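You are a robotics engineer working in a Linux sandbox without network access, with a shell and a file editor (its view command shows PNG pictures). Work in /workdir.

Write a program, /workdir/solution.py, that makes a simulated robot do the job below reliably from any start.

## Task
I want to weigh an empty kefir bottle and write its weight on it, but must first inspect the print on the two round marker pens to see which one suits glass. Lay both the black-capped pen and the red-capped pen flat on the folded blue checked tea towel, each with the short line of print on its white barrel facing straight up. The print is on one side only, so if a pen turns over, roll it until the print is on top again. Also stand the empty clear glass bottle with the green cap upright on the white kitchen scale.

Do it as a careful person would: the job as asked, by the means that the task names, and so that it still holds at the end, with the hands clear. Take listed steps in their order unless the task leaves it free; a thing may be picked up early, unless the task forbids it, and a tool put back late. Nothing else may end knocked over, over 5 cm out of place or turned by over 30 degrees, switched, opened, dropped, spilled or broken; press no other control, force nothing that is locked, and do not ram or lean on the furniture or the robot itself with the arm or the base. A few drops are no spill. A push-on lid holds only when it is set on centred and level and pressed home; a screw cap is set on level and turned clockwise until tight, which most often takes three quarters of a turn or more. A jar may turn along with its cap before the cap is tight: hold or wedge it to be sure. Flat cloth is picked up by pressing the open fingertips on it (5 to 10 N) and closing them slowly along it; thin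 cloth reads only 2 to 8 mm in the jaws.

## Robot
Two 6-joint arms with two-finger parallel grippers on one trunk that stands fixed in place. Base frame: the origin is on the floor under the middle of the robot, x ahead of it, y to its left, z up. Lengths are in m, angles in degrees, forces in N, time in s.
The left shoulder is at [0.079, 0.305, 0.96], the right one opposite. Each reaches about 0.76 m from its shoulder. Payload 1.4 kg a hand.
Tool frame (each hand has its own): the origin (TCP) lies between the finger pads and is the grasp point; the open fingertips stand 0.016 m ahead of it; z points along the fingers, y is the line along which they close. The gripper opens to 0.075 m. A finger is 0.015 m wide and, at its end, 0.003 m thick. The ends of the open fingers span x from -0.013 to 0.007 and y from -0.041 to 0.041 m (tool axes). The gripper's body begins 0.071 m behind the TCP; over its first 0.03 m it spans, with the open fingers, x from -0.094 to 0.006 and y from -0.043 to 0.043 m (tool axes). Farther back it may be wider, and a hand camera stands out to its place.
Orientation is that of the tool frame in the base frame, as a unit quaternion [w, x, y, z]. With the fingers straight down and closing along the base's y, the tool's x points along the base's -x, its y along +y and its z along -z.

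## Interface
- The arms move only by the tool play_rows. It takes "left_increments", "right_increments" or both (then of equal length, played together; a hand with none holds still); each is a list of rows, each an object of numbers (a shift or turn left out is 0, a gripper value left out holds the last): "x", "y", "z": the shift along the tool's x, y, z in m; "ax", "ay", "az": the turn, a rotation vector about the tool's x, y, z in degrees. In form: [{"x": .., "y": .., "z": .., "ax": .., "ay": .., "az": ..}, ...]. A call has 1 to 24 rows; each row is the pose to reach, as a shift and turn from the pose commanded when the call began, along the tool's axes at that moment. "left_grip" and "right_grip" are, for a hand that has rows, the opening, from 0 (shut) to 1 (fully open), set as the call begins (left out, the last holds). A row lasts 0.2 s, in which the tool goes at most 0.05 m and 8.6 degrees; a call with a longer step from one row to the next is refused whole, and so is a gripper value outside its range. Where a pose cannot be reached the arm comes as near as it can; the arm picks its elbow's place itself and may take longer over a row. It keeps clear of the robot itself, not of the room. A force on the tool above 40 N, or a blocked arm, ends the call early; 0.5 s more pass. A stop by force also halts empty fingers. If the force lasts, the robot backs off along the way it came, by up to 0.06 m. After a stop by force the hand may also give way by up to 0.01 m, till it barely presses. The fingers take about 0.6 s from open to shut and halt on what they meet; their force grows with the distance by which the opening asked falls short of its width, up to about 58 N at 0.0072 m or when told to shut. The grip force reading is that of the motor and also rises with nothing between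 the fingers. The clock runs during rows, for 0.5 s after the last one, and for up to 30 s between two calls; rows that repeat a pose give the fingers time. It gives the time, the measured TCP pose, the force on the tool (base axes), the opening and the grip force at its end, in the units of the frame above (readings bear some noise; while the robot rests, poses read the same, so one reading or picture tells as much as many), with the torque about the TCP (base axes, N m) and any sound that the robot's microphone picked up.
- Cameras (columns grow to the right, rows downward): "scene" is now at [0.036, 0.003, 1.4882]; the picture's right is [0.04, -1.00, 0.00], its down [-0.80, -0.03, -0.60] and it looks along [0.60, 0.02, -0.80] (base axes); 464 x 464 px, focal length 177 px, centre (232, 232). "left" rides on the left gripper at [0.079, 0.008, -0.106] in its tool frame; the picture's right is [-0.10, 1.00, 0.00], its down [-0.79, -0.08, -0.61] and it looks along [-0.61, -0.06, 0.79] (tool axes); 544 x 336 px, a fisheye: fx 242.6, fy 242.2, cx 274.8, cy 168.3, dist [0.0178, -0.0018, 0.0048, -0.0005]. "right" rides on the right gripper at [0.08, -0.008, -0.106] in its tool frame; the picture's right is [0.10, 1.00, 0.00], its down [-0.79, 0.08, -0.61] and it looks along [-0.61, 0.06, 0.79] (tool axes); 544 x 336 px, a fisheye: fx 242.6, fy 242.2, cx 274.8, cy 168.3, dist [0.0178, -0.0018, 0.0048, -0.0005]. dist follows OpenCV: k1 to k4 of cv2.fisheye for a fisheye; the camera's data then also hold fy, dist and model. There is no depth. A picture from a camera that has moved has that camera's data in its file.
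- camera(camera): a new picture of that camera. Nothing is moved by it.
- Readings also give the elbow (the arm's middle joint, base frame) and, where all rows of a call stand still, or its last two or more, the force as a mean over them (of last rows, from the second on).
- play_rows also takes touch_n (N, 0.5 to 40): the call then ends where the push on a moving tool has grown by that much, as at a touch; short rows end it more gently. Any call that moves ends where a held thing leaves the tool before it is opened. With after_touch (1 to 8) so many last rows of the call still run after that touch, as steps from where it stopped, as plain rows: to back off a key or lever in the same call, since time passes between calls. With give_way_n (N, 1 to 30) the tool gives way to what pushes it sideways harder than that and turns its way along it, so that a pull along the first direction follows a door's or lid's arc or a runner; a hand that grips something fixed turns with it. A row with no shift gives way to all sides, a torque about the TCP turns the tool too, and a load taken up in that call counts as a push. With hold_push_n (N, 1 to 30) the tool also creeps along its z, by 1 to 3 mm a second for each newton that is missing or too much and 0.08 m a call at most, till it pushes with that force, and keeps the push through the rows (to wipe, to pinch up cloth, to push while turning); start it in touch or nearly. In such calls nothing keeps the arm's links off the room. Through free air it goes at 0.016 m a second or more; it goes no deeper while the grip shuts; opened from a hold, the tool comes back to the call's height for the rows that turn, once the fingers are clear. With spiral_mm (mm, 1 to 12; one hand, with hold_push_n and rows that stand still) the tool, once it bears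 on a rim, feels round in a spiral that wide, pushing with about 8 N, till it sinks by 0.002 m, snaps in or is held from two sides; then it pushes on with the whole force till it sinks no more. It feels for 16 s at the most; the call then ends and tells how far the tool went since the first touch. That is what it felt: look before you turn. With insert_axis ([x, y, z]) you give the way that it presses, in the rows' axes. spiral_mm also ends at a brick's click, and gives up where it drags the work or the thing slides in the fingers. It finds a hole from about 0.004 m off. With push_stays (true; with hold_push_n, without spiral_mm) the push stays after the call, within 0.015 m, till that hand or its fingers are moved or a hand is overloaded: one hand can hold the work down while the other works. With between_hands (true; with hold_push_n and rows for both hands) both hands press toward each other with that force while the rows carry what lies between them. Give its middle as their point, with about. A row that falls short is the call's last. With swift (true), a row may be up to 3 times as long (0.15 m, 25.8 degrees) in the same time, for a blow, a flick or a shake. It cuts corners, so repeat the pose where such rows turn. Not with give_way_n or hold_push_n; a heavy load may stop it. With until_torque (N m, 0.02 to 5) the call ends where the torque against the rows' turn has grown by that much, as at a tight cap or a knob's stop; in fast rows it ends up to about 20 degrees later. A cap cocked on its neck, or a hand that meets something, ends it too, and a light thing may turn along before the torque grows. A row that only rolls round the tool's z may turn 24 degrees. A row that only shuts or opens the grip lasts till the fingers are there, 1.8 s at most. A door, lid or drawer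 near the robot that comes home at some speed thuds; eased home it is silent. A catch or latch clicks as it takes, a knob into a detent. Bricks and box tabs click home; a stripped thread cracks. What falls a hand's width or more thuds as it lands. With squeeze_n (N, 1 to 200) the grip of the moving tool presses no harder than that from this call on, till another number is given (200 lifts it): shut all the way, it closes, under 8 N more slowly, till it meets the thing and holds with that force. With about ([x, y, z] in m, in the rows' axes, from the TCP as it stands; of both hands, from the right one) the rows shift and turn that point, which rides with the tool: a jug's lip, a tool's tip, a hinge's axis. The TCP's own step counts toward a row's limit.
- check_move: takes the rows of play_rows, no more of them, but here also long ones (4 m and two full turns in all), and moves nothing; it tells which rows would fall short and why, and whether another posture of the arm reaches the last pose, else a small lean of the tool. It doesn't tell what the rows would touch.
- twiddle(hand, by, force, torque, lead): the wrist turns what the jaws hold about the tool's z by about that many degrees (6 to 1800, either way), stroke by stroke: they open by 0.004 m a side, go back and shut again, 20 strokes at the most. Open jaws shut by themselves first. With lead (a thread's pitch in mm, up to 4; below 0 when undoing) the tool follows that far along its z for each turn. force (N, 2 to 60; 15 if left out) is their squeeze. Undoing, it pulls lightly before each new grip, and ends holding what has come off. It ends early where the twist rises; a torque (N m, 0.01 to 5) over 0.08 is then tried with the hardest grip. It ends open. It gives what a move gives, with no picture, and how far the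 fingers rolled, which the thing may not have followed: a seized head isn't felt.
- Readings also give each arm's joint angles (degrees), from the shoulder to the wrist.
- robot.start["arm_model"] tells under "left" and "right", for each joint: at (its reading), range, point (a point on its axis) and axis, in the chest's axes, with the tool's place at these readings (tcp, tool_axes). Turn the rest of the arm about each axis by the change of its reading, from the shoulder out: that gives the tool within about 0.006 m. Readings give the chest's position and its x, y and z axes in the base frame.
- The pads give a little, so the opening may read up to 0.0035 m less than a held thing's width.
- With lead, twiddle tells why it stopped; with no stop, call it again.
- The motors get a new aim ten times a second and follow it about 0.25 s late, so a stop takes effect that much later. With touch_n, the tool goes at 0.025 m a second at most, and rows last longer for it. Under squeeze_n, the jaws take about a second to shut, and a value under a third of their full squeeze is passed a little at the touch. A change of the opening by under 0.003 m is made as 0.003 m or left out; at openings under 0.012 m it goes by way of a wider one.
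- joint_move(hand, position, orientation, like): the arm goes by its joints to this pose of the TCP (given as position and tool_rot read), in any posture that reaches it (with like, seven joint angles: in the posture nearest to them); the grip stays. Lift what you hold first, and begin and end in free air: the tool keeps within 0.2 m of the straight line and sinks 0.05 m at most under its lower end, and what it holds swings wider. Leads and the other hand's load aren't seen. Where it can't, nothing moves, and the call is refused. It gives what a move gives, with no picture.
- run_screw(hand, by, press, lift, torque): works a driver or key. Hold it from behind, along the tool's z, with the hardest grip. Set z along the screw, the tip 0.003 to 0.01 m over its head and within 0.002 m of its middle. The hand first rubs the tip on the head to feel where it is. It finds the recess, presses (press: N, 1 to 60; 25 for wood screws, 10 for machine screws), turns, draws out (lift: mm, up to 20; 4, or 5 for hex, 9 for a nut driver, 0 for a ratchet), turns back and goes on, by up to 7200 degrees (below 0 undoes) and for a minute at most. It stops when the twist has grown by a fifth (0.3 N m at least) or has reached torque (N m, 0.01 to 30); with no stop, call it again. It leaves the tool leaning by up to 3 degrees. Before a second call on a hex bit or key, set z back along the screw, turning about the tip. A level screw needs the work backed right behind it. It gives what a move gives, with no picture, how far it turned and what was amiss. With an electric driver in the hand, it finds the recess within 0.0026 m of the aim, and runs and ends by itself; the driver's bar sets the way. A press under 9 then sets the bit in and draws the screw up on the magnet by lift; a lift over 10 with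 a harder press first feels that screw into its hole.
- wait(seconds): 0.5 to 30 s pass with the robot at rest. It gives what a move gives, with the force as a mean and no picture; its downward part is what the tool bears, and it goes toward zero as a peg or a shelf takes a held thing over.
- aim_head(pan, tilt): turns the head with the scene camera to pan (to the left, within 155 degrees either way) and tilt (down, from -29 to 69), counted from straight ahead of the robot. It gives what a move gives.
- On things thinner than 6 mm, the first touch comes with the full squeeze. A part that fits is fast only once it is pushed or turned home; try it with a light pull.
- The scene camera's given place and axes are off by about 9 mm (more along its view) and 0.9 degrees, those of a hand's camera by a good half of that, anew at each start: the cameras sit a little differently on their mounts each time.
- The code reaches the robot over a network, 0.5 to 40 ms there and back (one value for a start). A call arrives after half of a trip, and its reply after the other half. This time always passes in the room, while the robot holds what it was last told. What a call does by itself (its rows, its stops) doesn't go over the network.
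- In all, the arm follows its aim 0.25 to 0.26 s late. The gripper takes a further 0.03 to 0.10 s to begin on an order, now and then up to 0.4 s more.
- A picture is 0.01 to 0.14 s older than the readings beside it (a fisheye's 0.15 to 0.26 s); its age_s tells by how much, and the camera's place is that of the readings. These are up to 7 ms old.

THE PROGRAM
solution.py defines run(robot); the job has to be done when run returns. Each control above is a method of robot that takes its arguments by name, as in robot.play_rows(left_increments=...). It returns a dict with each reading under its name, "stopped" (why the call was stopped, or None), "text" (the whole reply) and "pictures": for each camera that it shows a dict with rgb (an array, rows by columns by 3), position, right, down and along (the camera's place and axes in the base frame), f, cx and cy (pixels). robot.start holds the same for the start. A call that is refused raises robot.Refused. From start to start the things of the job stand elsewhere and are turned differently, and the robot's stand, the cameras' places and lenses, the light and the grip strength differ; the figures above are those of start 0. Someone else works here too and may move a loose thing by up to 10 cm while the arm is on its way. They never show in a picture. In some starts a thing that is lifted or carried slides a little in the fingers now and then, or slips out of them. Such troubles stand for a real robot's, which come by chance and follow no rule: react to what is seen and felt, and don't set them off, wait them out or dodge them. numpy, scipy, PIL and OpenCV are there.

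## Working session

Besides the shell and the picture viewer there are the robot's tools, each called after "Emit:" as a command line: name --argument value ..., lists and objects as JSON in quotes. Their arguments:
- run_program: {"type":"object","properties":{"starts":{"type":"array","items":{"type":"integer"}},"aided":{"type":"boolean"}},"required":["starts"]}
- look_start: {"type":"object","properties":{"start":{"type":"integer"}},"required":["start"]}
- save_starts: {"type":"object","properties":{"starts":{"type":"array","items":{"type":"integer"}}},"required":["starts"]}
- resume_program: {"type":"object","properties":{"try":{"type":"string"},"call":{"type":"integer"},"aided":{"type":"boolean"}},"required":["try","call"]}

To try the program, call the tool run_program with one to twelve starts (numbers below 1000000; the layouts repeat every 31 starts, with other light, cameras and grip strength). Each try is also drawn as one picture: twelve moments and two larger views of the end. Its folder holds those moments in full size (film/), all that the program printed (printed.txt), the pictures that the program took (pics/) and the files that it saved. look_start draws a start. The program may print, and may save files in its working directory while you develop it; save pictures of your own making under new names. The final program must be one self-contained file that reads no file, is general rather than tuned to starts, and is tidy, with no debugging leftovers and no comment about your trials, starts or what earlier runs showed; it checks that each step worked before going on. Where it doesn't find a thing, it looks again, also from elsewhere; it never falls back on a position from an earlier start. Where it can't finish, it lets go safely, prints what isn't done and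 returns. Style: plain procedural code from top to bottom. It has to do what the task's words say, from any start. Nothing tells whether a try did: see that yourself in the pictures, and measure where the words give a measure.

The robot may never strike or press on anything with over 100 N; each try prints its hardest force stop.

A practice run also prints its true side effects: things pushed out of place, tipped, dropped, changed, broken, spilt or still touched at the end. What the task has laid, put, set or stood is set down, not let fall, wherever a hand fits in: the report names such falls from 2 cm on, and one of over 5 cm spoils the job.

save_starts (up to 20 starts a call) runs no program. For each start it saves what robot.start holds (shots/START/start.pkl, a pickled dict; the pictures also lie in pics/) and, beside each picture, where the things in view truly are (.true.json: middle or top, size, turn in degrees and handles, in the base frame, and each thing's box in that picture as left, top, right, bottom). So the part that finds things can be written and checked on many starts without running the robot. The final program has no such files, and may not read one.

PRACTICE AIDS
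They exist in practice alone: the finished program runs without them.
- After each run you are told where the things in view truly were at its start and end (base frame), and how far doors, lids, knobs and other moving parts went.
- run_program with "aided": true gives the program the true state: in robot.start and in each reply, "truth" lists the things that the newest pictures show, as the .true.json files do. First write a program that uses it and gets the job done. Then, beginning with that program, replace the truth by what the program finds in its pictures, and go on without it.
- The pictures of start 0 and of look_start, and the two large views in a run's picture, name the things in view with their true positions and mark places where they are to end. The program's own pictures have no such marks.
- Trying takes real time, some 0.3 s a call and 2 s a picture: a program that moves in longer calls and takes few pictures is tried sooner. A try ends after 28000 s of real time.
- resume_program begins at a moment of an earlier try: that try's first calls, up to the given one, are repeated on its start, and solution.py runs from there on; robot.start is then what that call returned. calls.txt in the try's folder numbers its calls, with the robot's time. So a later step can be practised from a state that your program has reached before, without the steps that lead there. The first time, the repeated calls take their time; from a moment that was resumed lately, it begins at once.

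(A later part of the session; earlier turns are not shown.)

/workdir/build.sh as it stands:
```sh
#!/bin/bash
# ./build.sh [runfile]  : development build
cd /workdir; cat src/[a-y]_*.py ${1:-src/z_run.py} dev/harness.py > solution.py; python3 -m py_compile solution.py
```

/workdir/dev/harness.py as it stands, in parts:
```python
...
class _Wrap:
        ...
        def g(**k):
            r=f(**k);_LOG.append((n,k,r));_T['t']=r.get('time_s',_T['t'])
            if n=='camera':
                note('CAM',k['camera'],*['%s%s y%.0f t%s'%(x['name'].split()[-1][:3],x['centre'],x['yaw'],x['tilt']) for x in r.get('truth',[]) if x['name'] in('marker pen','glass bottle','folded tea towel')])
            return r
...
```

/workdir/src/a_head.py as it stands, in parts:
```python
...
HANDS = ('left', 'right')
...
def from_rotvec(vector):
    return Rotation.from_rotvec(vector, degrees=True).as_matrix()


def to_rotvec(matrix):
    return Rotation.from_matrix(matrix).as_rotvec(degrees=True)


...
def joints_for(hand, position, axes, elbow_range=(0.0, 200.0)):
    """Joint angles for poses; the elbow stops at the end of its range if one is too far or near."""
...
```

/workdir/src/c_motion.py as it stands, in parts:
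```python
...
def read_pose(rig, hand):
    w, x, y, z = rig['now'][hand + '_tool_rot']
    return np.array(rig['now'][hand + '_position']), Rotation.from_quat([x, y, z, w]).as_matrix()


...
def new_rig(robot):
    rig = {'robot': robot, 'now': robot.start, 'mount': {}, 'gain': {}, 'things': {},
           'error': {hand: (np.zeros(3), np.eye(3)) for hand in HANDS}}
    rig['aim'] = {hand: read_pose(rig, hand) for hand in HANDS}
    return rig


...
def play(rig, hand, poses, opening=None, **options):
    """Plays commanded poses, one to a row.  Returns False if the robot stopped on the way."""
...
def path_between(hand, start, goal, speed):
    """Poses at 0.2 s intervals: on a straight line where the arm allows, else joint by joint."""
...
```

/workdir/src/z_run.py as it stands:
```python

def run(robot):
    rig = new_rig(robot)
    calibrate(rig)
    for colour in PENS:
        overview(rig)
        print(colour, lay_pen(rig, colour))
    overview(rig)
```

```bash
cd /workdir && cat dev/harness.py rep.py nn.sh nb.sh tl.py t13.py; python3 tl.py 010_start24 left 24 46
```

```text
import pickle as _pk, time as _tm, traceback as _tb
_LOG=[];_F=open('notes.txt','w');_T={'t':0}
np.set_printoptions(suppress=True,linewidth=250,precision=4)
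def _fmt(x):
    if isinstance(x,(float,np.floating)): return '%.4g'%x if abs(x)>0.01 else '%.4f'%x
    if isinstance(x,np.ndarray): return '['+' '.join(_fmt(float(y)) for y in x.ravel())+']'
    if isinstance(x,dict): return ' '.join(k+'='+_fmt(v) for k,v in x.items())
    return str(x)
def note(*a): _F.write('%d %.1f '%(len(_LOG)-1,_T['t'])+' '.join(map(_fmt,a))+'\n');_F.flush()
def dev_look(rig,hand,tag):
    if 'truth' in rig['now']: note('devlook',tag,rig['now'][hand+'_opening']);look(rig,hand);note('tcp',true_pose(rig,hand)[0])
class _Wrap:
    def __init__(s,r): s._r=r;s.start=r.start;s.Refused=r.Refused;_LOG.append(('start',{},r.start))
    def __getattr__(s,n):
        f=getattr(s._r,n)
        def g(**k):
            r=f(**k);_LOG.append((n,k,r));_T['t']=r.get('time_s',_T['t'])
            if n=='camera':
                note('CAM',k['camera'],*['%s%s y%.0f t%s'%(x['name'].split()[-1][:3],x['centre'],x['yaw'],x['tilt']) for x in r.get('truth',[]) if x['name'] in('marker pen','glass bottle','folded tea towel')])
            return r
        return g
_run=run
def run(robot):
    t=_tm.process_time()
    try: _run(_Wrap(robot))
    except Exception: print(_tb.format_exc()[-900:])
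    finally: _pk.dump(_LOG,open('log.pkl','wb'));note('cpu',_tm.process_time()-t)
def rep(f,a,b):
    s=open(f).read(); assert s.count(a)==1,(s.count(a),a); open(f,'w').write(s.replace(a,b))
def repfun(f,name,b):
    import re
    s=open(f).read(); m=re.search(r'^def '+name+r'\(.*?(?=^def |^# ----|\Z)',s,re.S|re.M); assert m,name
    open(f,'w').write(s[:m.start()]+(b.strip('\n')+'\n\n\n' if b.strip() else '')+s[m.end():])
#!/bin/bash
# nn.sh rundir pattern : condensed notes
grep -E "$2" runs/$1/notes.txt | sed -E -e 's/ tow\[[^]]*\] y-?[0-9]+ t[0-9]+//' -e 's/ bot\[[^]]*\] y-?[0-9]+ t0//' -e 's/0\.0000/0/g' -e 's/([ [-])0\./\1./g' -e 's/,//g'| cut -c1-${3:-170}
#!/bin/bash
sed -n '/plan bottle/,$p' runs/$1/notes.txt | grep -E "$2" | sed -E -e 's/(pen|tow)\[[^]]*\] y-?[0-9]+ t[0-9]+ ?//g' -e 's/0\.0000/0/g' -e 's/([ [-])0\./\1./g' -e 's/,//g'| cut -c1-${3:-130}
from off import *
L=pickle.load(open(f'runs/{sys.argv[1]}/log.pkl','rb'));h=sys.argv[2];a,b=int(sys.argv[3]),int(sys.argv[4])
rp=lambda r:read_pose({'now':r},h);aim=rp(L[0][2])
for i,(n,k,r) in enumerate(L):
    if n=='play_rows' and h+'_increments' in k:
        w=k[h+'_increments'][-1];aim=(aim[0]+aim[1]@[w['x'],w['y'],w['z']],aim[1]@from_rotvec([w['ax'],w['ay'],w['az']]))
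        p,R=rp(r)
        if r['stopped']: aim=(p,R)
        if a<=i<=b: print(i,'p',np.round(p*1e3,1),'aim-p',np.round((aim[0]-p)*1e3,1),'rot',np.round(to_rotvec(R.T@aim[1]),1),'tilt %.1f'%(90+np.degrees(np.arcsin(R[2,2]))),'dj',np.round(joints_for(h,*aim)-joints_for(h,p,R),1)[1:4],'F',r[h+'_wrist_force'],r[h+'_opening'],r.get('sound',''))
    elif n=='camera' and a<=i<=b: print(i,k['camera'],[(x['centre'],x['tilt']) for x in r.get('truth',[]) if x['name'] in('glass bottle','green bottle cap')])
from off import *
class Replay:
    def __init__(s,run):
        s.L=pickle.load(open(f'runs/{run}/log.pkl','rb'));s.i=0;s.start=s.L[0][2];s.Refused=KeyError
    def __getattr__(s,n):
        def g(**k):
            s.i+=1;assert s.L[s.i][0]==n,(s.i,n);return s.L[s.i][2]
        return g
def calibrated(run):
    R=Replay(run);rig=new_rig(R);calibrate(rig);return rig,R.L
def view_at(rig,L,i):
    n=L[i][1]['camera'];rig['now']=[x[2] for x in L[:i] if 'left_tool_rot' in x[2]][-1];v=make_view(rig,n,L[i][2]['pictures'][n]);return v if n=='scene' else locate_hand(rig,n,v)
if __name__=='__main__':
    rig,L=calibrated('007_start1');VERB[0]=True;ims=[]
    for i in (19,22,25):
        v=view_at(rig,L,i);c=see_cap(v,np.array([0.6096,0.05296,1.131]),0.12)
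        im=cv2.resize(L[i][2]['pictures']['left']['rgb'][...,::-1],None,fx=5,fy=5,interpolation=cv2.INTER_CUBIC)
        for p in project(v,cap_edges(v['place'],c)[0]): cv2.circle(im,tuple(((p+.5)*5).astype(int).tolist()),2,(0,0,255),-1)
        p=(project(v,c)*5).astype(int);ims.append(im[p[1]-170:p[1]+170,p[0]-170:p[0]+170])
    cv2.imwrite('v/a1.png',np.hstack(ims))
24 p [ 761.6   -0.7 1113.2] aim-p [-1.2  2.1  9.7] rot [ 0.1 -1.1 -0. ] tilt 111.2 dj [-0.5 -0.2 -0.4] F [-5.7, 2.9, -0.4] 0.06 
25 p [ 761.1   -0.5 1113.2] aim-p [-0.3  2.6  7.6] rot [ 0.1 -0.2 -0. ] tilt 111.0 dj [-0.3 -0.9  1. ] F [-1.9, 0.1, -1.0] 0.06 
26 p [ 762.4   -0.2 1109.2] aim-p [-0.7  2.9  9.5] rot [-0.1 -0.5 -0.1] tilt 109.8 dj [-0.5 -0.6  0.7] F [0.3, -0.8, -2.0] 0.06 
27 p [ 762.5    0.6 1108.8] aim-p [-0.8  2.1  9.9] rot [-0.  -1.2 -0.1] tilt 109.2 dj [-0.1 -1.  -0.1] F [1.7, -2.0, 0.2] 0.0348 
28 p [ 762.5    0.6 1108.8] aim-p [-0.8  2.1  9.9] rot [-0.  -1.2 -0.1] tilt 109.2 dj [-0.1 -1.  -0.1] F [1.3, -1.2, -1.0] 0.0348 
29 p [ 762.     1.4 1114.1] aim-p [-2.8  1.6 19.1] rot [-0.1 -2.1 -0. ] tilt 109.2 dj [ 0.1 -2.7  0.4] F [8.2, -3.6, -1.5] 0.0348 
30 p [ 761.9    0.6 1110.7] aim-p [-6.4  2.6 36.6] rot [-0.2 -4.4 -0.1] tilt 107.9 dj [-0.7 -2.9 -0.8] F [3.5, -1.1, -2.0] 0.0348 
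31 p [ 762.2    1.4 1111.8] aim-p [-10.1   2.8  49.6] rot [-0.2 -6.7 -0.1] tilt 107.9 dj [-1.4 -2.2 -3.1] F [7.5, -2.8, -3.1] 0.0348 
32 p [ 761.5   -0.6 1111.7] aim-p [-13.5   5.2  63.7] rot [-0.4 -9.  -0.1] tilt 107.9 dj [-2.2 -1.6 -5.1] F [0.4, 0.4, -4.6] 0.0348 
33 p [ 760.3    2.5 1122.9] aim-p [-16.3   4.7  66.3] rot [-0.3 -9.5 -0.1] tilt 109.6 dj [-2.5 -1.3 -5.7] F [8.3, -3.2, -4.5] 0.0348 
34 p [ 757.1    1.4 1134. ] aim-p [-17.3   5.8  68.5] rot [-0.4 -9.4 -0. ] tilt 110.2 dj [-2.2 -2.4 -4.8] F [9.0, -4.8, -3.8] 0.0348 
35 p [ 753.8    3.1 1148.9] aim-p [-17.6   6.3  65.8] rot [-0.4 -9.1  0. ] tilt 110.5 dj [-2.6 -1.3 -5.2] F [6.4, -2.6, -5.3] 0.0348 
36 left [([0.742, 0.001, 1.061], 1), ([0.742, 0.002, 1.169], 1)]
37 p [ 730.5   37.7 1142.9] aim-p [0. 0. 0.] rot [0. 0. 0.] tilt 109.3 dj [0. 0. 0.] F [-14.0, 5.8, -5.1] 0.0348 
38 p [ 688.6  121.7 1109.2] aim-p [-7.1  5.5 31. ] rot [-0.4 -3.9  0.5] tilt 105.7 dj [-2.4  0.4 -2. ] F [7.8, -2.7, -2.1] 0.0348 
39 p [ 624.4  225.1 1126.9] aim-p [-3.3 12.7  9.9] rot [-1.4 -0.   3.1] tilt 110.0 dj [-1.9  0.2  1.7] F [6.4, -4.4, -2.7] 0.0355 
40 p [ 607.9  247.8 1125.7] aim-p [-3.2 19.9 10.2] rot [-2.5  0.   4.8] tilt 110.1 dj [-2.1  0.   2. ] F [4.8, -4.0, -2.4] 0.0355 
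41 p [ 602.4  260.8 1126.1] aim-p [-2.3 25.9  4. ] rot [-3.3  1.1  6.8] tilt 111.2 dj [-1.7  0.2  2.4] F [4.8, -3.7, -3.3] 0.0355 
42 p [ 602.4  270.6 1126.6] aim-p [-0.6 22.9 -2.7] rot [-2.9  2.3  6.4] tilt 111.4 dj [-1.1  0.1  3.1] F [1.8, -3.0, -4.4] 0.0355 
43 p [ 602.6  270.7 1126.1] aim-p [ 1.6 19.9 -9.3] rot [-2.4  3.5  6. ] tilt 111.4 dj [-0.7 -0.2  4.1] F [-1.5, -2.6, -2.0] 0.0355 
44 left [([0.606, 0.247, 1.026], 11), ([0.598, 0.265, 1.132], 11)]
45 p [ 603.1  285.3 1126.3] aim-p [ 1.1  5.3 -9.5] rot [0.2 3.1 2.3] tilt 111.3 dj [-0.7 -0.1  3.9] F [-0.9, -0.5, -0.1] 0.0415 
46 p [ 603.   287.2 1126.5] aim-p [ 1.2  3.4 -9.7] rot [0.4 3.2 1.9] tilt 111.4 dj [-0.7 -0.1  4.1] F [0.1, -0.6, -0.4] 0.0745 
```

```bash
cd /workdir && cat off.py && cat > t15.py <<'E'
from off import *
L=pickle.load(open('runs/010_start24/log.pkl','rb'));h='left'
rp=lambda r:read_pose({'now':r},h);aim=rp(L[0][2])
for i,(n,k,r) in enumerate(L):
    if n=='play_rows' and h+'_increments' in k:
        if i in(35,37):
            print(i,'from',aim[0],joints_for(h,*aim))
            for w in k[h+'_increments']:
                a=(aim[0]+aim[1]@[w['x'],w['y'],w['z']],aim[1]@from_rotvec([w['ax'],w['ay'],w['az']]))
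                print(a[0],joints_for(h,*a))
            print(r['text'])
        w=k[h+'_increments'][-1];aim=(aim[0]+aim[1]@[w['x'],w['y'],w['z']],aim[1]@from_rotvec([w['ax'],w['ay'],w['az']]))
        p,R=rp(r)
        if r['stopped']: aim=(p,R)
E
python3 t15.py | cut -c1-900
```

```text
import glob,pickle,json,time,types,sys
for _f in sorted(glob.glob('/workdir/src/[a-y]_*.py')): exec(compile(open(_f).read(),_f,'exec'))
np.set_printoptions(suppress=True,linewidth=220,precision=3)
NOTES=[];VERB=[False]
def note(*a):
    NOTES.append(a)
    if VERB[0]: print('   ',*[np.round(x,3) if isinstance(x,(float,np.floating,np.ndarray)) else x for x in a])
def rig_of(start): return new_rig(types.SimpleNamespace(start=start))
35 from [0.74  0.007 1.202] [-23.301  68.666  20.    -28.329  -0.558   2.15 ]
[0.739 0.008 1.205] [-23.297  68.317  20.11  -28.078  -0.543   2.171]
[0.738 0.008 1.209] [-23.291  67.852  20.169 -27.656  -0.52    2.202]
[0.737 0.009 1.212] [-23.284  67.445  20.11  -27.174  -0.497   2.232]
[0.736 0.009 1.215] [-23.28   67.203  20.    -26.81   -0.482   2.253]
time_s: 68.8
left_position: [0.7538, 0.0031, 1.1489]
left_tool_rot: [0.807, 0.13, 0.555, -0.152]
left_wrist_force: [6.4, -2.6, -5.3]
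left_moment: [0.05, 0.06, 0.0]
left_opening: 0.0348
left_finger_force: 53.0
left_joint angles: [23.2, 70.4, 0.0, 20.2, -21.1, 89.3, -2.2]
left_elbow: [0.3071, 0.1941, 1.0492]
right_position: [0.232, -0.5226, 1.0491]
right_tool_rot: [0.141, 0.421, 0.894, -0.058]
right_wrist_force: [0.1, 0.4, -0.6]
right_moment: [-0.03, -0.01, -0.04]
right_opening: 0.075
right_finger_force: 0.0
right_joint angles: [-52.9, -2.6, 0.0, 90.8, 74.3, 88.4, -2.2]
right_elbow: [0.0652, -0.307, 1.2237]
left joints allow a turn about the tool's z of: [30.0, -30.0]
chest position: [-0.0001, 0.0, 0.9598]
chest axes: [[1.0, 0.0, -0.0001], [0.0, 1.0, 0.0], [0.0001, 0.0, 1.0]]
head pan, tilt: [2.9, 39.5]
37 from [0.736 0.009 1.215] [-23.28   67.203  20.    -26.81   -0.482   2.253]
[0.734 0.014 1.215] [-23.034  63.181  27.884 -30.639  -0.469   2.263]
[0.732 0.019 1.215] [-22.717  60.067  33.811 -33.411  -0.457   2.273]
[0.729 0.026 1.216] [-22.311  57.069  39.38  -35.929  -0.448   2.283]
[0.725 0.034 1.216] [-21.858  54.36   44.295 -38.078  -0.447   2.289]
[0.722 0.04  1.216] [-21.434  52.187  48.159 -39.716  -0.453   2.292]
[0.72  0.046 1.217] [-21.093  50.61   50.92  -40.858  -0.464   2.29 ]
[0.718 0.05  1.217] [-20.819  49.435  52.952 -41.683  -0.475   2.288]
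time_s: 71.3
left_position: [0.7305, 0.0377, 1.1429]
left_tool_rot: [0.804, 0.124, 0.565, -0.14]
left_wrist_force: [-14.0, 5.8, -5.1]
left_moment: [-0.1, -0.2, -0.01]
left_opening: 0.0348
left_finger_force: 52.9
left_joint angles: [21.3, 51.7, 0.0, 56.4, -37.5, 89.1, -2.2]
left_elbow: [0.2719, 0.2179, 1.1241]
right_position: [0.2321, -0.5227, 1.0491]
right_tool_rot: [0.14, 0.421, 0.894, -0.059]
right_wrist_force: [0.2, 0.7, 0.8]
right_moment: [0.0, -0.02, 0.02]
right_opening: 0.075
right_finger_force: 0.1
right_joint angles: [-52.9, -2.6, 0.0, 90.8, 74.3, 88.5, -2.2]
right_elbow: [0.0652, -0.307, 1.2237]
left joints allow a turn about the tool's z of: [110.0, -110.0]
chest position: [-0.0001, 0.0, 0.9598]
chest axes: [[1.0, 0.0, -0.0001], [0.0, 1.0, 0.0], [0.0001, 0.0, 1.0]]
head pan, tilt: [2.9, 39.5]
stops so far: 1
stopped in row 7 (left hand): the arm was blocked; the commanded pose is now the measured one
```

```bash
cd /workdir && cat > t16.py <<'E'
from off import *
rows=[]
for f in sorted(glob.glob('runs/*/log.pkl')):
    L=pickle.load(open(f,'rb'))
    for h in HANDS:
        rp=lambda r:read_pose({'now':r},h);aim=rp(L[0][2]);prev=0
        for i,(n,k,r) in enumerate(L):
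            if n=='play_rows' and h+'_increments' in k:
                w=k[h+'_increments'][-1];g=lambda s:w.get(s,0);aim=(aim[0]+aim[1]@[g('x'),g('y'),g('z')],aim[1]@from_rotvec([g('ax'),g('ay'),g('az')]))
                p,R=rp(r)
                lag=np.linalg.norm(aim[0]-p)*1e3;F=np.linalg.norm(r[h+'_wrist_force'])
                oor=any('reach' in x for x in r)
                if r['stopped'] or lag>62 or F>13: print(f[5:16],h,i,'lag %.1f prev %.1f rot %.1f F %.1f'%(lag,prev,np.linalg.norm(to_rotvec(R.T@aim[1])),F),(r['stopped'] or '')[:60],oor)
                prev=lag
                if r['stopped'] or oor: aim=(p,R)
E
python3 t16.py | cut -c1-150
```

```text
005_start0/ left 7 lag 2.9 prev 3.5 rot 0.7 F 13.9  False
005_start0/ right 104 lag 2.2 prev 14.3 rot 0.5 F 13.2  False
005_start0/ right 232 lag 2.8 prev 3.2 rot 0.3 F 13.5  False
005_start0/ right 251 lag 5.9 prev 4.2 rot 0.4 F 13.2  False
005_start0/ right 268 lag 2.9 prev 2.6 rot 0.6 F 13.5  False
005_start0/ right 270 lag 3.4 prev 2.9 rot 0.4 F 13.0  False
005_start0/ right 271 lag 6.4 prev 3.4 rot 0.9 F 13.5  False
005_start0/ right 422 lag 3.1 prev 1.9 rot 0.6 F 14.4  False
006_start0/ left 85 lag 3.7 prev 2.9 rot 0.3 F 15.1  False
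006_start16 left 7 lag 4.1 prev 2.6 rot 0.8 F 13.5  False
006_start16 left 114 lag 3.9 prev 1.5 rot 0.8 F 14.3  False
006_start16 right 107 lag 1.1 prev 11.5 rot 0.2 F 13.4  False
006_start16 right 164 lag 2.8 prev 6.0 rot 0.4 F 14.3  False
006_start3/ right 142 lag 4.1 prev 3.9 rot 0.9 F 13.4  False
006_start7/ left 72 lag 4.5 prev 7.0 rot 1.2 F 14.1  False
006_start7/ left 79 lag 2.8 prev 2.2 rot 0.5 F 13.3  False
007_start1/ left 27 lag 151.5 prev 49.3 rot 17.6 F 5.3 stopped in row 16 (left hand): the arm was blocked (hand on  False
007_start1/ left 28 lag 98.6 prev 151.5 rot 11.5 F 11.4  False
007_start1/ left 29 lag 144.6 prev 98.6 rot 19.0 F 2.1 stopped in row 10 (left hand): the arm was blocked (hand on  False
007_start1/ left 34 lag 152.5 prev 6.2 rot 19.1 F 8.1 stopped in row 18 (left hand): the arm was blocked (hand on  False
007_start1/ left 35 lag 103.4 prev 152.5 rot 12.7 F 13.7  False
007_start1/ left 36 lag 153.4 prev 103.4 rot 19.5 F 5.3 stopped in row 11 (left hand): the arm was blocked (hand on  False
007_start1/ left 41 lag 155.2 prev 2.8 rot 19.6 F 10.4 stopped in row 19 (left hand): the arm was blocked (hand on  False
007_start1/ left 42 lag 117.7 prev 155.2 rot 15.3 F 1.2 stopped in row 24 (left hand): the arm was blocked (hand on  False
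007_start1/ left 46 lag 1.9 prev 1.2 rot 0.4 F 14.3  False
007_start1/ left 47 lag 160.4 prev 1.9 rot 20.8 F 8.3 stopped in row 19 (left hand): the arm was blocked (hand on  False
007_start1/ left 48 lag 108.3 prev 160.4 rot 13.9 F 9.9  False
007_start1/ left 49 lag 151.2 prev 108.3 rot 19.1 F 14.4  False
007_start1/ left 50 lag 164.5 prev 151.2 rot 22.7 F 13.0  False
007_start1/ left 51 lag 164.1 prev 164.5 rot 22.8 F 14.0  False
007_start1/ left 52 lag 164.0 prev 164.1 rot 22.8 F 12.5  False
007_start1/ left 53 lag 164.2 prev 164.0 rot 22.8 F 13.7  False
007_start1/ left 54 lag 164.6 prev 164.2 rot 22.9 F 13.7  False
007_start1/ left 55 lag 164.7 prev 164.6 rot 22.9 F 13.8  False
007_start1/ left 57 lag 164.7 prev 164.7 rot 22.8 F 12.5  False
007_start1/ left 58 lag 162.0 prev 164.7 rot 20.2 F 7.0 stopped in row 3 (left hand): the arm was blocked (hand on s False
007_start1/ left 59 lag 110.6 prev 162.0 rot 14.3 F 11.7  False
007_start1/ left 60 lag 158.3 prev 110.6 rot 20.4 F 15.5  False
007_start1/ left 61 lag 170.6 prev 158.3 rot 23.8 F 12.6  False
007_start1/ left 62 lag 171.7 prev 170.6 rot 24.5 F 13.2  False
007_start1/ left 63 lag 171.9 prev 171.7 rot 24.6 F 11.7  False
007_start1/ left 64 lag 171.6 prev 171.9 rot 24.3 F 12.4  False
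007_start1/ left 65 lag 171.4 prev 171.6 rot 23.8 F 14.3  False
007_start1/ left 66 lag 171.3 prev 171.4 rot 23.8 F 13.6  False
007_start1/ left 68 lag 171.3 prev 171.3 rot 23.9 F 14.2  False
007_start1/ left 69 lag 172.6 prev 171.3 rot 21.9 F 5.0 stopped in row 3 (left hand): the arm was blocked (hand on s False
007_start1/ left 70 lag 107.4 prev 172.6 rot 14.1 F 10.7  False
007_start1/ left 71 lag 163.5 prev 107.4 rot 20.9 F 15.8  False
007_start1/ left 72 lag 176.7 prev 163.5 rot 24.7 F 13.8  False
007_start1/ left 73 lag 177.2 prev 176.7 rot 24.9 F 13.3  False
007_start1/ left 74 lag 185.3 prev 177.2 rot 27.0 F 6.7 stopped in row 2 (left hand): the arm was blocked (hand on s False
007_start1/ right 11 lag 3.9 prev 4.2 rot 0.8 F 13.6  False
008_start1/ right 11 lag 4.0 prev 4.2 rot 0.6 F 15.3  False
009_start24 left 22 lag 8.2 prev 7.6 rot 0.8 F 17.0  False
009_start24 right 11 lag 3.0 prev 3.7 rot 1.0 F 13.4  False
009_start8/ right 57 lag 7.0 prev 6.1 rot 0.9 F 13.7  False
010_start24 left 7 lag 3.6 prev 3.7 rot 0.9 F 13.6  False
010_start24 left 21 lag 7.3 prev 6.7 rot 0.8 F 13.8  False
010_start24 left 32 lag 65.3 prev 50.7 rot 9.0 F 4.6  False
010_start24 left 33 lag 68.5 prev 65.3 rot 9.5 F 10.0  False
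010_start24 left 34 lag 70.9 prev 68.5 rot 9.4 F 10.9  False
010_start24 left 35 lag 68.4 prev 70.9 rot 9.1 F 8.7  False
010_start24 left 37 lag 76.2 prev 68.4 rot 10.0 F 16.0 stopped in row 7 (left hand): the arm was blocked; the comma False
010_start30 left 20 lag 6.8 prev 5.8 rot 0.8 F 17.0  False
010_start30 left 30 lag 69.0 prev 61.8 rot 9.5 F 6.3  False
010_start30 left 31 lag 63.2 prev 69.0 rot 8.9 F 12.3  False
010_start30 left 34 lag 67.0 prev 47.6 rot 8.6 F 6.0  False
010_start30 left 35 lag 68.8 prev 67.0 rot 9.1 F 7.5  False
010_start30 left 36 lag 68.2 prev 68.8 rot 9.1 F 10.6  False
010_start8/ right 23 lag 7.4 prev 7.2 rot 1.1 F 17.3  False
010_start8/ right 31 lag 64.0 prev 50.8 rot 8.5 F 11.2  False
010_start8/ right 32 lag 68.1 prev 64.0 rot 9.1 F 7.9  False
010_start8/ right 33 lag 49.7 prev 68.1 rot 7.5 F 13.7  False
010_start8/ right 35 lag 65.9 prev 49.7 rot 9.1 F 11.5  False
010_start8/ right 36 lag 65.8 prev 65.9 rot 9.2 F 12.8  False
010_start8/ right 38 lag 63.6 prev 65.8 rot 9.0 F 20.0  False
010_start8/ right 40 lag 65.7 prev 63.6 rot 9.0 F 15.3  False
010_start8/ right 42 lag 66.7 prev 65.7 rot 9.0 F 4.2  False
010_start8/ right 46 lag 47.2 prev 61.6 rot 7.3 F 13.1  False
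```

```bash
cd /workdir && cat > t16.py <<'E'
from off import *
L=pickle.load(open('runs/007_start1/log.pkl','rb'));h='left'
rp=lambda r:read_pose({'now':r},h);aim=rp(L[0][2]);pp=aim[0]
for i,(n,k,r) in enumerate(L[:44]):
    if n=='play_rows' and h+'_increments' in k:
        rows=k[h+'_increments']
        def at(w): return (aim[0]+aim[1]@[w['x'],w['y'],w['z']],aim[1]@from_rotvec([w['ax'],w['ay'],w['az']]))
        p,R=rp(r);j=len(rows)
        if r['stopped']: j=int(r['stopped'].split()[3])
        a=at(rows[j-1])
        if i>22: print(i,j,len(rows),'cmd',np.round((a[0]-aim[0])*1e3),'moved',np.round((p-pp)*1e3),'lag',np.round((a[0]-p)*1e3),'%.1f'%(np.linalg.norm(a[0]-p)*1e3),'rot %.1f'%np.linalg.norm(to_rotvec(R.T@a[1])),r[h+'_wrist_force'],r[h+'_opening'],(r['stopped'] or '')[28:110])
        aim=(p,R) if r['stopped'] else a;pp=p
E
python3 t16.py | cut -c1-220
```

```text
23 5 5 cmd [ 32. -14.   0.] moved [ 32. -14.   0.] lag [ 2. -3. -3.] 4.5 rot 0.6 [-4.5, 2.7, -1.8] 0.075 
24 1 1 cmd [0. 0. 0.] moved [0. 0. 0.] lag [ 2. -3. -3.] 4.5 rot 0.6 [-3.0, 2.1, -0.1] 0.075 
26 24 24 cmd [  18. -188. -123.] moved [  22. -184.  -77.] lag [ -3.  -6. -49.] 49.3 rot 5.5 [-6.5, 6.7, 5.7] 0.075 
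27 16 16 cmd [  10. -111.  -73.] moved [ 17. -99.  28.] lag [ -10.  -18. -150.] 151.5 rot 17.6 [-3.0, 4.3, 0.9] 0.075 ): the arm was blocked (hand on something outside); the commanded pose is now the 
28 24 24 cmd [  -7.  -14. -113.] moved [ -4.  -5. -15.] lag [ -4.  -9. -98.] 98.6 rot 11.5 [-4.5, 8.2, 6.5] 0.075 
29 10 10 cmd [ -2.  -5. -37.] moved [3. 2. 8.] lag [  -9.  -16. -143.] 144.6 rot 19.0 [0.6, -1.9, 0.5] 0.075 ): the arm was blocked (hand on something outside); the commanded pose is now the 
30 1 1 cmd [0. 0. 0.] moved [-0. -2. -2.] lag [0. 2. 2.] 2.3 rot 1.3 [-1.8, 0.3, 0.9] 0.0002 
31 1 1 cmd [0. 0. 0.] moved [0. 0. 0.] lag [0. 2. 2.] 2.3 rot 1.3 [-1.7, 1.5, 0.7] 0.0002 
33 1 1 cmd [0. 0. 0.] moved [-1.  0.  8.] lag [ 1.  2. -6.] 6.2 rot 0.8 [0.5, -0.9, 0.2] 0.0602 
34 18 18 cmd [  -9.  -15. -151.] moved [-1.  0. -5.] lag [  -7.  -14. -152.] 152.5 rot 19.1 [-3.9, 6.7, 2.5] 0.0602 ): the arm was blocked (hand on something outside); the commanded pose is now the 
35 24 24 cmd [  -5.  -10. -111.] moved [-3. -1. -8.] lag [  -3.  -10. -103.] 103.4 rot 12.7 [-3.3, 8.1, 10.5] 0.0602 
36 11 11 cmd [ -2.  -4. -41.] moved [3. 0. 9.] lag [  -7.  -14. -153.] 153.4 rot 19.5 [-2.8, 4.3, 1.4] 0.0602 ): the arm was blocked (hand on something outside); the commanded pose is now the 
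37 1 1 cmd [0. 0. 0.] moved [ 1. -1. -2.] lag [-1.  1.  2.] 2.6 rot 0.8 [2.7, -2.9, 1.2] 0.0 
38 1 1 cmd [0. 0. 0.] moved [0. 0. 0.] lag [-1.  1.  2.] 2.6 rot 0.8 [1.8, -2.5, 0.1] 0.0 
40 1 1 cmd [0. 0. 0.] moved [ 0.  0. -0.] lag [-1.  1.  3.] 2.8 rot 0.9 [-2.1, 1.5, 1.3] 0.0604 
41 19 19 cmd [  -7.  -14. -157.] moved [-1. -1.  0.] lag [  -6.  -12. -155.] 155.2 rot 19.6 [-6.4, 7.8, 2.6] 0.0604 ): the arm was blocked (hand on something outside); the commanded pose is now the 
42 24 24 cmd [  -5.   -9. -113.] moved [-3.  4.  4.] lag [  -2.  -13. -117.] 117.7 rot 15.3 [-0.6, 0.9, -0.5] 0.0604 ): the arm was blocked (hand on something outside); the commanded pose is now the 
43 1 1 cmd [0. 0. 0.] moved [-0. -1. -1.] lag [0. 1. 1.] 1.3 rot 0.4 [-6.3, 7.9, 0.1] 0.0 
```

```bash
cd /workdir && sed -n '34,40p' runs/010_start24/calls.txt | cut -c1-120; cat > t15.py <<'E'
from off import *
L=pickle.load(open('runs/010_start24/log.pkl','rb'));h='left'
rp=lambda r:read_pose({'now':r},h);aim=rp(L[0][2])
for i,(n,k,r) in enumerate(L[:38]):
    if n=='play_rows' and h+'_increments' in k:
        w=k[h+'_increments'][-1];aim=(aim[0]+aim[1]@[w['x'],w['y'],w['z']],aim[1]@from_rotvec([w['ax'],w['ay'],w['az']]))
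        if i in(35,37): print('A%d=(np.array(%r),from_rotvec(%r))'%(i,aim[0].tolist(),to_rotvec(aim[1]).tolist()))
E
python3 t15.py > dev/e3.py; cat >> dev/e3.py <<'E'
def run(robot):
    rig=new_rig(robot);h='left';rig['aim'][h]=A35
    def go(tag,goal,speed):
        ok=play(rig,h,path_between(h,rig['aim'][h],goal,speed));r=rig['now'];p,R=read_pose(rig,h)
        print(tag,speed,'z %.1f'%(p[2]*1e3),'lag',np.round((goal[0]-p)*1e3),'%.1f'%(np.linalg.norm(goal[0]-p)*1e3),'rot %.1f'%np.linalg.norm(to_rotvec(R.T@goal[1])),r[h+'_wrist_force'],r['stopped'],r.get('sound'))
        if not ok:
            play(rig,h,[goal,goal],swift=True);r=rig['now'];print('  restored z',r[h+'_position'],r['stopped'],r.get('sound'))
    for sp in(0.02,0.05,0.05,0.1,0.03):
        go('in',A37,sp);go('out',A35,sp)
    go('in',A37,0.02)
    for i in range(3):
        go('up',(A37[0]+[-.01,0,0.03],A37[1]),0.03);go('dn',A37,0.03)
E
./build.sh dev/e3.py
```

```text
34 67.4 s play_rows
35 68.8 s play_rows
36 68.8 s camera
37 71.3 s play_rows
38 76.7 s play_rows
39 82.0 s play_rows
40 84.5 s play_rows
```

Emit:
resume_program --try "010_start24" --call 35 --aided true

```text
start 24: the program ran to its end; ended at 110 s after 18 calls; force stops 0; side effects: none; picture: runs/011_start24/film.png
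truly, at the start (base frame, m): marker pen middle [0.555, -0.246, 0.919], turned -111.0 degrees; folded tea towel middle [0.49, -0.04, 0.918], turned 160.0 degrees; marker pen middle [0.522, 0.114, 0.919], turned -7.0 degrees; glass bottle middle [0.749, -0.001, 1.023], turned -176.0 degrees; kitchen scale pan top [0.588, 0.27, 0.928], turned -90.0 degrees; kitchen scale tare button middle [0.484, 0.215, 0.929], slid to -0.0 (shut 0.0, open 0.002); kitchen scale middle [0.57, 0.27, 0.919], turned -90.0 degrees; top left unit drawer middle [0.627, 0.5, 0.786], slid to 0.0 (shut 0.0, open 0.475); right middle cupboard door middle [0.429, -0.399, 0.515], turned to 0.0 degrees (shut 0.0, open 108.0)
truly, at the end (base frame, m): marker pen middle [0.555, -0.246, 0.919], turned -111.0 degrees; folded tea towel middle [0.49, -0.04, 0.918], turned 160.0 degrees; marker pen middle [0.522, 0.114, 0.919], turned -7.0 degrees; glass bottle middle [0.727, 0.032, 1.023], turned -176.0 degrees; green bottle cap middle [0.727, 0.032, 1.131], turned -176.0 degrees; white plastic strainer middle [0.94, -0.097, 0.996], turned -120.0 degrees; kitchen scale middle [0.57, 0.27, 0.919], turned -90.0 degrees; wooden spoon middle [0.47, -0.8, 0.918], turned -90.0 degrees; glass measuring jug middle [0.983, -0.055, 0.958], turned -19.0 degrees
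truly, parts that move: kitchen scale tare button slides from 0 (shut) to 2 (open) mm: -0 at the start, -0 to -0 on the way, -0 at the end; top left unit drawer slides from 0 (shut) to 475 (open) mm: 0 at the start, 0 to 0 on the way, 0 at the end; right middle cupboard door turns from 0 (shut) to 108 (open) degrees: 0 at the start, 0 to 0 on the way, 0 at the end
in 0.02 z 1211.1 lag [-1.  5.  6.] 8.1 rot 0.7 [-0.1, 0.6, -0.2] stopped in row 16 (left hand): the held thing left the tool; the commanded pose is now the measured one None
  restored z [0.7196, 0.0466, 1.2114] None None
out 0.02 z 1214.3 lag [-1. -3.  0.] 3.6 rot 0.5 [1.4, 0.6, 1.6] None None
in 0.05 z 1199.3 lag [-4.  4. 18.] 18.5 rot 1.2 [0.4, -1.0, -2.9] None None
out 0.05 z 1212.0 lag [-3. -3.  3.] 5.2 rot 0.6 [2.4, -0.7, 1.4] None None
in 0.05 z 1203.6 lag [-3.  3. 13.] 14.1 rot 1.0 [2.1, -0.9, -1.7] None None
out 0.05 z 1205.2 lag [-5. -2. 10.] 10.7 rot 1.4 [3.9, -0.4, -0.5] None None
in 0.1 z 1220.9 lag [ 3.  1. -4.] 4.8 rot 1.1 [3.2, -1.8, 0.7] None None
out 0.1 z 1199.8 lag [-6.  0. 15.] 15.9 rot 2.0 [6.6, -2.8, -2.4] None None
in 0.03 z 1208.1 lag [-3.  4.  9.] 10.2 rot 1.0 [7.9, -3.5, 1.5] None None
out 0.03 z 1209.9 lag [-3. -2.  5.] 5.8 rot 1.0 [-5.1, 2.8, 0.0] None None
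in 0.02 z 1206.0 lag [-4.  3. 11.] 12.2 rot 1.0 [7.7, -4.0, 1.1] None None
up 0.03 z 1233.7 lag [-5.  2. 13.] 14.3 rot 0.8 [-0.5, -0.5, -2.2] None None
dn 0.03 z 1228.5 lag [  4.  -0. -11.] 12.2 rot 0.9 [-1.0, -0.3, 2.4] None None
up 0.03 z 1233.4 lag [-5.  2. 14.] 14.8 rot 1.0 [9.4, -3.6, -0.4] None None
dn 0.03 z 1228.8 lag [  4.  -1. -12.] 12.5 rot 0.7 [-0.4, 0.1, 2.5] None None
up 0.03 z 1233.7 lag [-5.  2. 13.] 14.2 rot 1.0 [0.5, 1.2, -2.8] None None
dn 0.03 z 1228.2 lag [  3.  -0. -11.] 11.7 rot 0.6 [-0.2, -0.8, 2.2] None None
```

```bash
cd /workdir && python3 tl.py 010_start8 right 27 54 | cut -c1-135; python3 tl.py 010_start30 left 26 46 | cut -c1-135
```

```text
27 p [ 752.4  -62.  1140.4] aim-p [-0.2 -1.1  6.9] rot [-0.  -1.  -0.1] tilt 99.0 dj [-0.1 -0.4 -0.6] F [2.9, -0.5, -0.4] 0.0347 
28 p [ 751.5  -61.  1141.5] aim-p [-2.9 -2.5 20.8] rot [ 0.1 -3.1  0.1] tilt 98.6 dj [-1.1  0.4 -2.3] F [11.1, 3.4, 1.5] 0.0347 
29 p [ 751.9  -63.3 1142.4] aim-p [-6.5 -1.8 34.8] rot [ 0.1 -4.7  0.2] tilt 99.0 dj [-1.9  0.1 -2.9] F [12.3, 4.1, 0.3] 0.0347 
30 p [ 750.7  -61.1 1142.1] aim-p [-9.1 -3.4 49.9] rot [ 0.1 -6.8  0.3] tilt 98.5 dj [-2.5 -0.2 -4.1] F [-10.4, -3.4, -5.5] 0.0347 
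31 p [ 750.   -62.4 1143.8] aim-p [-11.8  -4.   62.8] rot [ 0.1 -8.4  0.4] tilt 98.9 dj [-2.8 -1.1 -4.6] F [10.3, 4.3, -1.1] 0.0347 
32 p [ 748.1  -62.5 1154.4] aim-p [-12.6  -4.5  66.8] rot [-0.1 -9.1  0.4] tilt 99.9 dj [-2.4 -2.1 -4.6] F [-3.3, -0.1, -7.2] 0.0347 
33 p [ 745.4  -63.9 1187.4] aim-p [-9.8 -3.1 48.6] rot [-0.1 -7.5  0.3] tilt 102.2 dj [-1.2 -1.8 -4.5] F [-11.4, -4.0, -6.4] 0.0347 
34 right [([0.751, -0.066, 1.068], 2), ([0.747, -0.068, 1.176], 2)]
35 p [ 728.9  -22.2 1163.3] aim-p [-14.1  -3.6  64.3] rot [-0.3 -9.1  0.3] tilt 99.0 dj [-3.1 -0.3 -5.7] F [10.6, 4.3, -1.4] 0.0347 
36 p [ 723.2  -23.3 1178.4] aim-p [-15.9  -3.6  63.8] rot [-0.4 -9.2  0.2] tilt 100.5 dj [-3.2  0.  -6. ] F [11.6, 5.4, 0.2] 0.0347 
37 right [([0.728, -0.027, 1.058], 0), ([0.728, -0.028, 1.166], 0)]
38 p [ 696.1   18.7 1180.9] aim-p [-14.6  -6.2  61.6] rot [-0.3 -9.   0.2] tilt 100.7 dj [-3.2  0.3 -6.1] F [17.4, 9.7, 1.5] 0.0347 
39 right [([0.702, 0.015, 1.06], 1), ([0.701, 0.014, 1.168], 1)]
40 p [ 671.9   55.4 1176.6] aim-p [-14.7  -5.6  63.7] rot [-0.4 -9.   0.2] tilt 100.6 dj [-3.  -0.6 -5.5] F [13.4, 7.3, -0.2] 0.0347 
41 right [([0.678, 0.051, 1.055], 0), ([0.678, 0.051, 1.164], 0)]
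42 p [ 646.    96.6 1177.8] aim-p [-15.1  -6.6  64.7] rot [-0.1 -8.9  0.2] tilt 100.7 dj [-3.1 -0.7 -5.2] F [2.0, 1.0, -3.5] 0.0347 
43 right [([0.653, 0.092, 1.056], 0), ([0.652, 0.092, 1.165], 0)]
44 p [ 616.8  134.4 1183.3] aim-p [-12.   -5.7  60.1] rot [-0.4 -8.6  0.1] tilt 100.9 dj [-2.  -1.9 -4.7] F [-4.2, -4.3, -6.1] 0.0347 
45 right [([0.624, 0.13, 1.062], 1), ([0.623, 0.129, 1.17], 1)]
46 p [ 589.9  173.6 1192.6] aim-p [-8.  -3.8 46.3] rot [-0.2 -7.3  0.1] tilt 101.9 dj [-0.9 -1.9 -4.5] F [-7.7, -8.0, -6.9] 0.0347 
47 right [([0.599, 0.17, 1.071], 2), ([0.597, 0.168, 1.179], 2)]
48 p [ 592.5  177.  1187.8] aim-p [-6.5 -4.2 44.3] rot [-0.  -6.8  0.2] tilt 101.0 dj [-0.8 -2.2 -3.9] F [3.5, 2.0, -1.8] 0.0347 
49 p [ 594.5  177.4 1177. ] aim-p [-7.5 -5.4 48.2] rot [ 0.  -7.5  0.2] tilt 100.0 dj [-1.6 -0.8 -5. ] F [4.8, 3.6, -0.7] 0.0347 
50 p [ 594.3  177.7 1163.5] aim-p [-8.9 -7.6 54.6] rot [ 0.2 -7.9  0.3] tilt 100.1 dj [-2.4 -0.4 -5. ] F [8.4, 7.5, -0.2] 0.0347 
51 p [ 591.8  175.2 1163.4] aim-p [-7.7 -7.1 47.6] rot [ 0.2 -6.9  0.3] tilt 101.6 dj [-2.2 -0.2 -4.5] F [8.9, 6.8, -0.9] 0.0347 
52 p [ 592.3  174.5 1163.3] aim-p [-6.2 -5.1 40.8] rot [ 0.2 -5.9  0.2] tilt 101.6 dj [-1.6 -0.7 -3.6] F [2.4, 1.8, -3.3] 0.0347 
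53 p [ 592.2  175.2 1162.1] aim-p [-4.6 -3.8 35.2] rot [ 0.3 -5.1  0.2] tilt 101.4 dj [-1.2 -1.  -2.9] F [-6.8, -6.9, -5.2] 0.0347 
54 p [ 591.7  175.7 1161.9] aim-p [-2.7 -3.3 28.5] rot [ 0.2 -4.3  0.1] tilt 101.3 dj [-0.8 -0.9 -2.7] F [-3.8, -4.0, -3.0] 0.0347 
26 p [ 785.1  151.2 1111.8] aim-p [-2.2 -0.  17.9] rot [ 0.4 -2.6  0.5] tilt 94.0 dj [-1.2  0.7 -2.2] F [-10.2, 1.5, -4.1] 0.0346 
27 p [ 784.4  150.9 1112.4] aim-p [-3.9  0.4 32.2] rot [ 0.5 -4.5  0.8] tilt 94.4 dj [-1.6  0.  -2.9] F [1.3, -1.7, -2.4] 0.0346 
28 p [ 784.5  150.6 1112.9] aim-p [-6.2  1.1 46.6] rot [ 0.5 -6.2  1.1] tilt 94.4 dj [-2.1 -0.6 -3.5] F [-0.8, -0.1, -4.8] 0.0346 
29 p [ 783.8  149.2 1113.1] aim-p [-8.1  3.3 61.2] rot [ 0.3 -8.2  1. ] tilt 94.2 dj [-2.6 -1.1 -4.6] F [-9.0, 1.8, -7.0] 0.0346 
30 p [ 783.7  153.1 1120.8] aim-p [-10.5   2.   68.1] rot [ 0.3 -9.5  0.7] tilt 94.9 dj [-3.1 -0.6 -5.8] F [1.9, -1.3, -5.9] 0.0346 
31 p [ 782.2  152.2 1141.4] aim-p [-10.8   1.8  62.3] rot [ 0.4 -8.9  0.5] tilt 96.8 dj [-2.5 -1.  -5.5] F [12.1, -1.5, -1.5] 0.0346 
32 p [ 777.8  152.9 1162.8] aim-p [-7.9  0.9 46.9] rot [ 0.4 -7.4  0.5] tilt 97.7 dj [-1.9  0.  -5.5] F [-6.5, 0.5, -3.9] 0.0346 
33 left [([0.764, 0.153, 1.074], 1), ([0.761, 0.153, 1.182], 1)]
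34 p [ 740.7  143.2 1129.9] aim-p [-11.4  -1.1  66. ] rot [ 0.9 -8.5  0.6] tilt 95.0 dj [-3.1 -1.5 -4. ] F [2.7, -0.6, -5.3] 0.0347 
35 p [ 736.   140.9 1143.1] aim-p [-12.7  -0.5  67.6] rot [ 1.  -9.   0.6] tilt 95.7 dj [-3.1 -1.4 -4.5] F [0.5, 0.0, -7.5] 0.0347 
36 p [ 734.6  141.2 1149.1] aim-p [-11.8  -0.4  67.2] rot [ 0.8 -9.1  0.7] tilt 96.1 dj [-2.7 -1.9 -4.5] F [9.9, -2.4, -2.9] 0.0347 
37 left [([0.719, 0.145, 1.059], 1), ([0.719, 0.143, 1.167], 1)]
38 p [ 687.5  131.7 1158.7] aim-p [-10.7  -0.4  57.3] rot [ 1.  -8.7  0.7] tilt 96.6 dj [-2.5 -0.8 -5.4] F [7.9, -2.3, -1.8] 0.0347 
39 left [([0.673, 0.135, 1.07], 1), ([0.672, 0.133, 1.178], 1)]
40 p [ 657.7  175.  1153.1] aim-p [-10.4   3.1  53.1] rot [ 0.2 -8.4  0.6] tilt 96.5 dj [-2.8 -0.1 -5.6] F [7.5, -2.8, -1.9] 0.0347 
41 left [([0.641, 0.176, 1.065], 1), ([0.641, 0.174, 1.173], 1)]
42 p [ 624.   228.  1152.2] aim-p [-7.7  1.7 49.8] rot [ 0.3 -8.5  0.5] tilt 96.1 dj [-2.2 -0.5 -5.9] F [6.0, -1.2, -1.9] 0.0347 
43 left [([0.606, 0.229, 1.064], 1), ([0.607, 0.227, 1.172], 1)]
44 p [ 595.8  276.4 1150.9] aim-p [-8.1  0.3 47.7] rot [ 0.4 -8.1  0.5] tilt 96.6 dj [-2.3 -0.6 -5.3] F [5.9, -1.2, -2.0] 0.0347 
45 left [([0.579, 0.277, 1.063], 1), ([0.578, 0.276, 1.171], 1)]
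46 p [ 564.6  322.1 1155. ] aim-p [-7.9  1.1 41.6] rot [ 0.2 -7.2  0.4] tilt 97.1 dj [-2.1 -0.4 -4.7] F [3.7, -0.6, -3.1] 0.0346 
```

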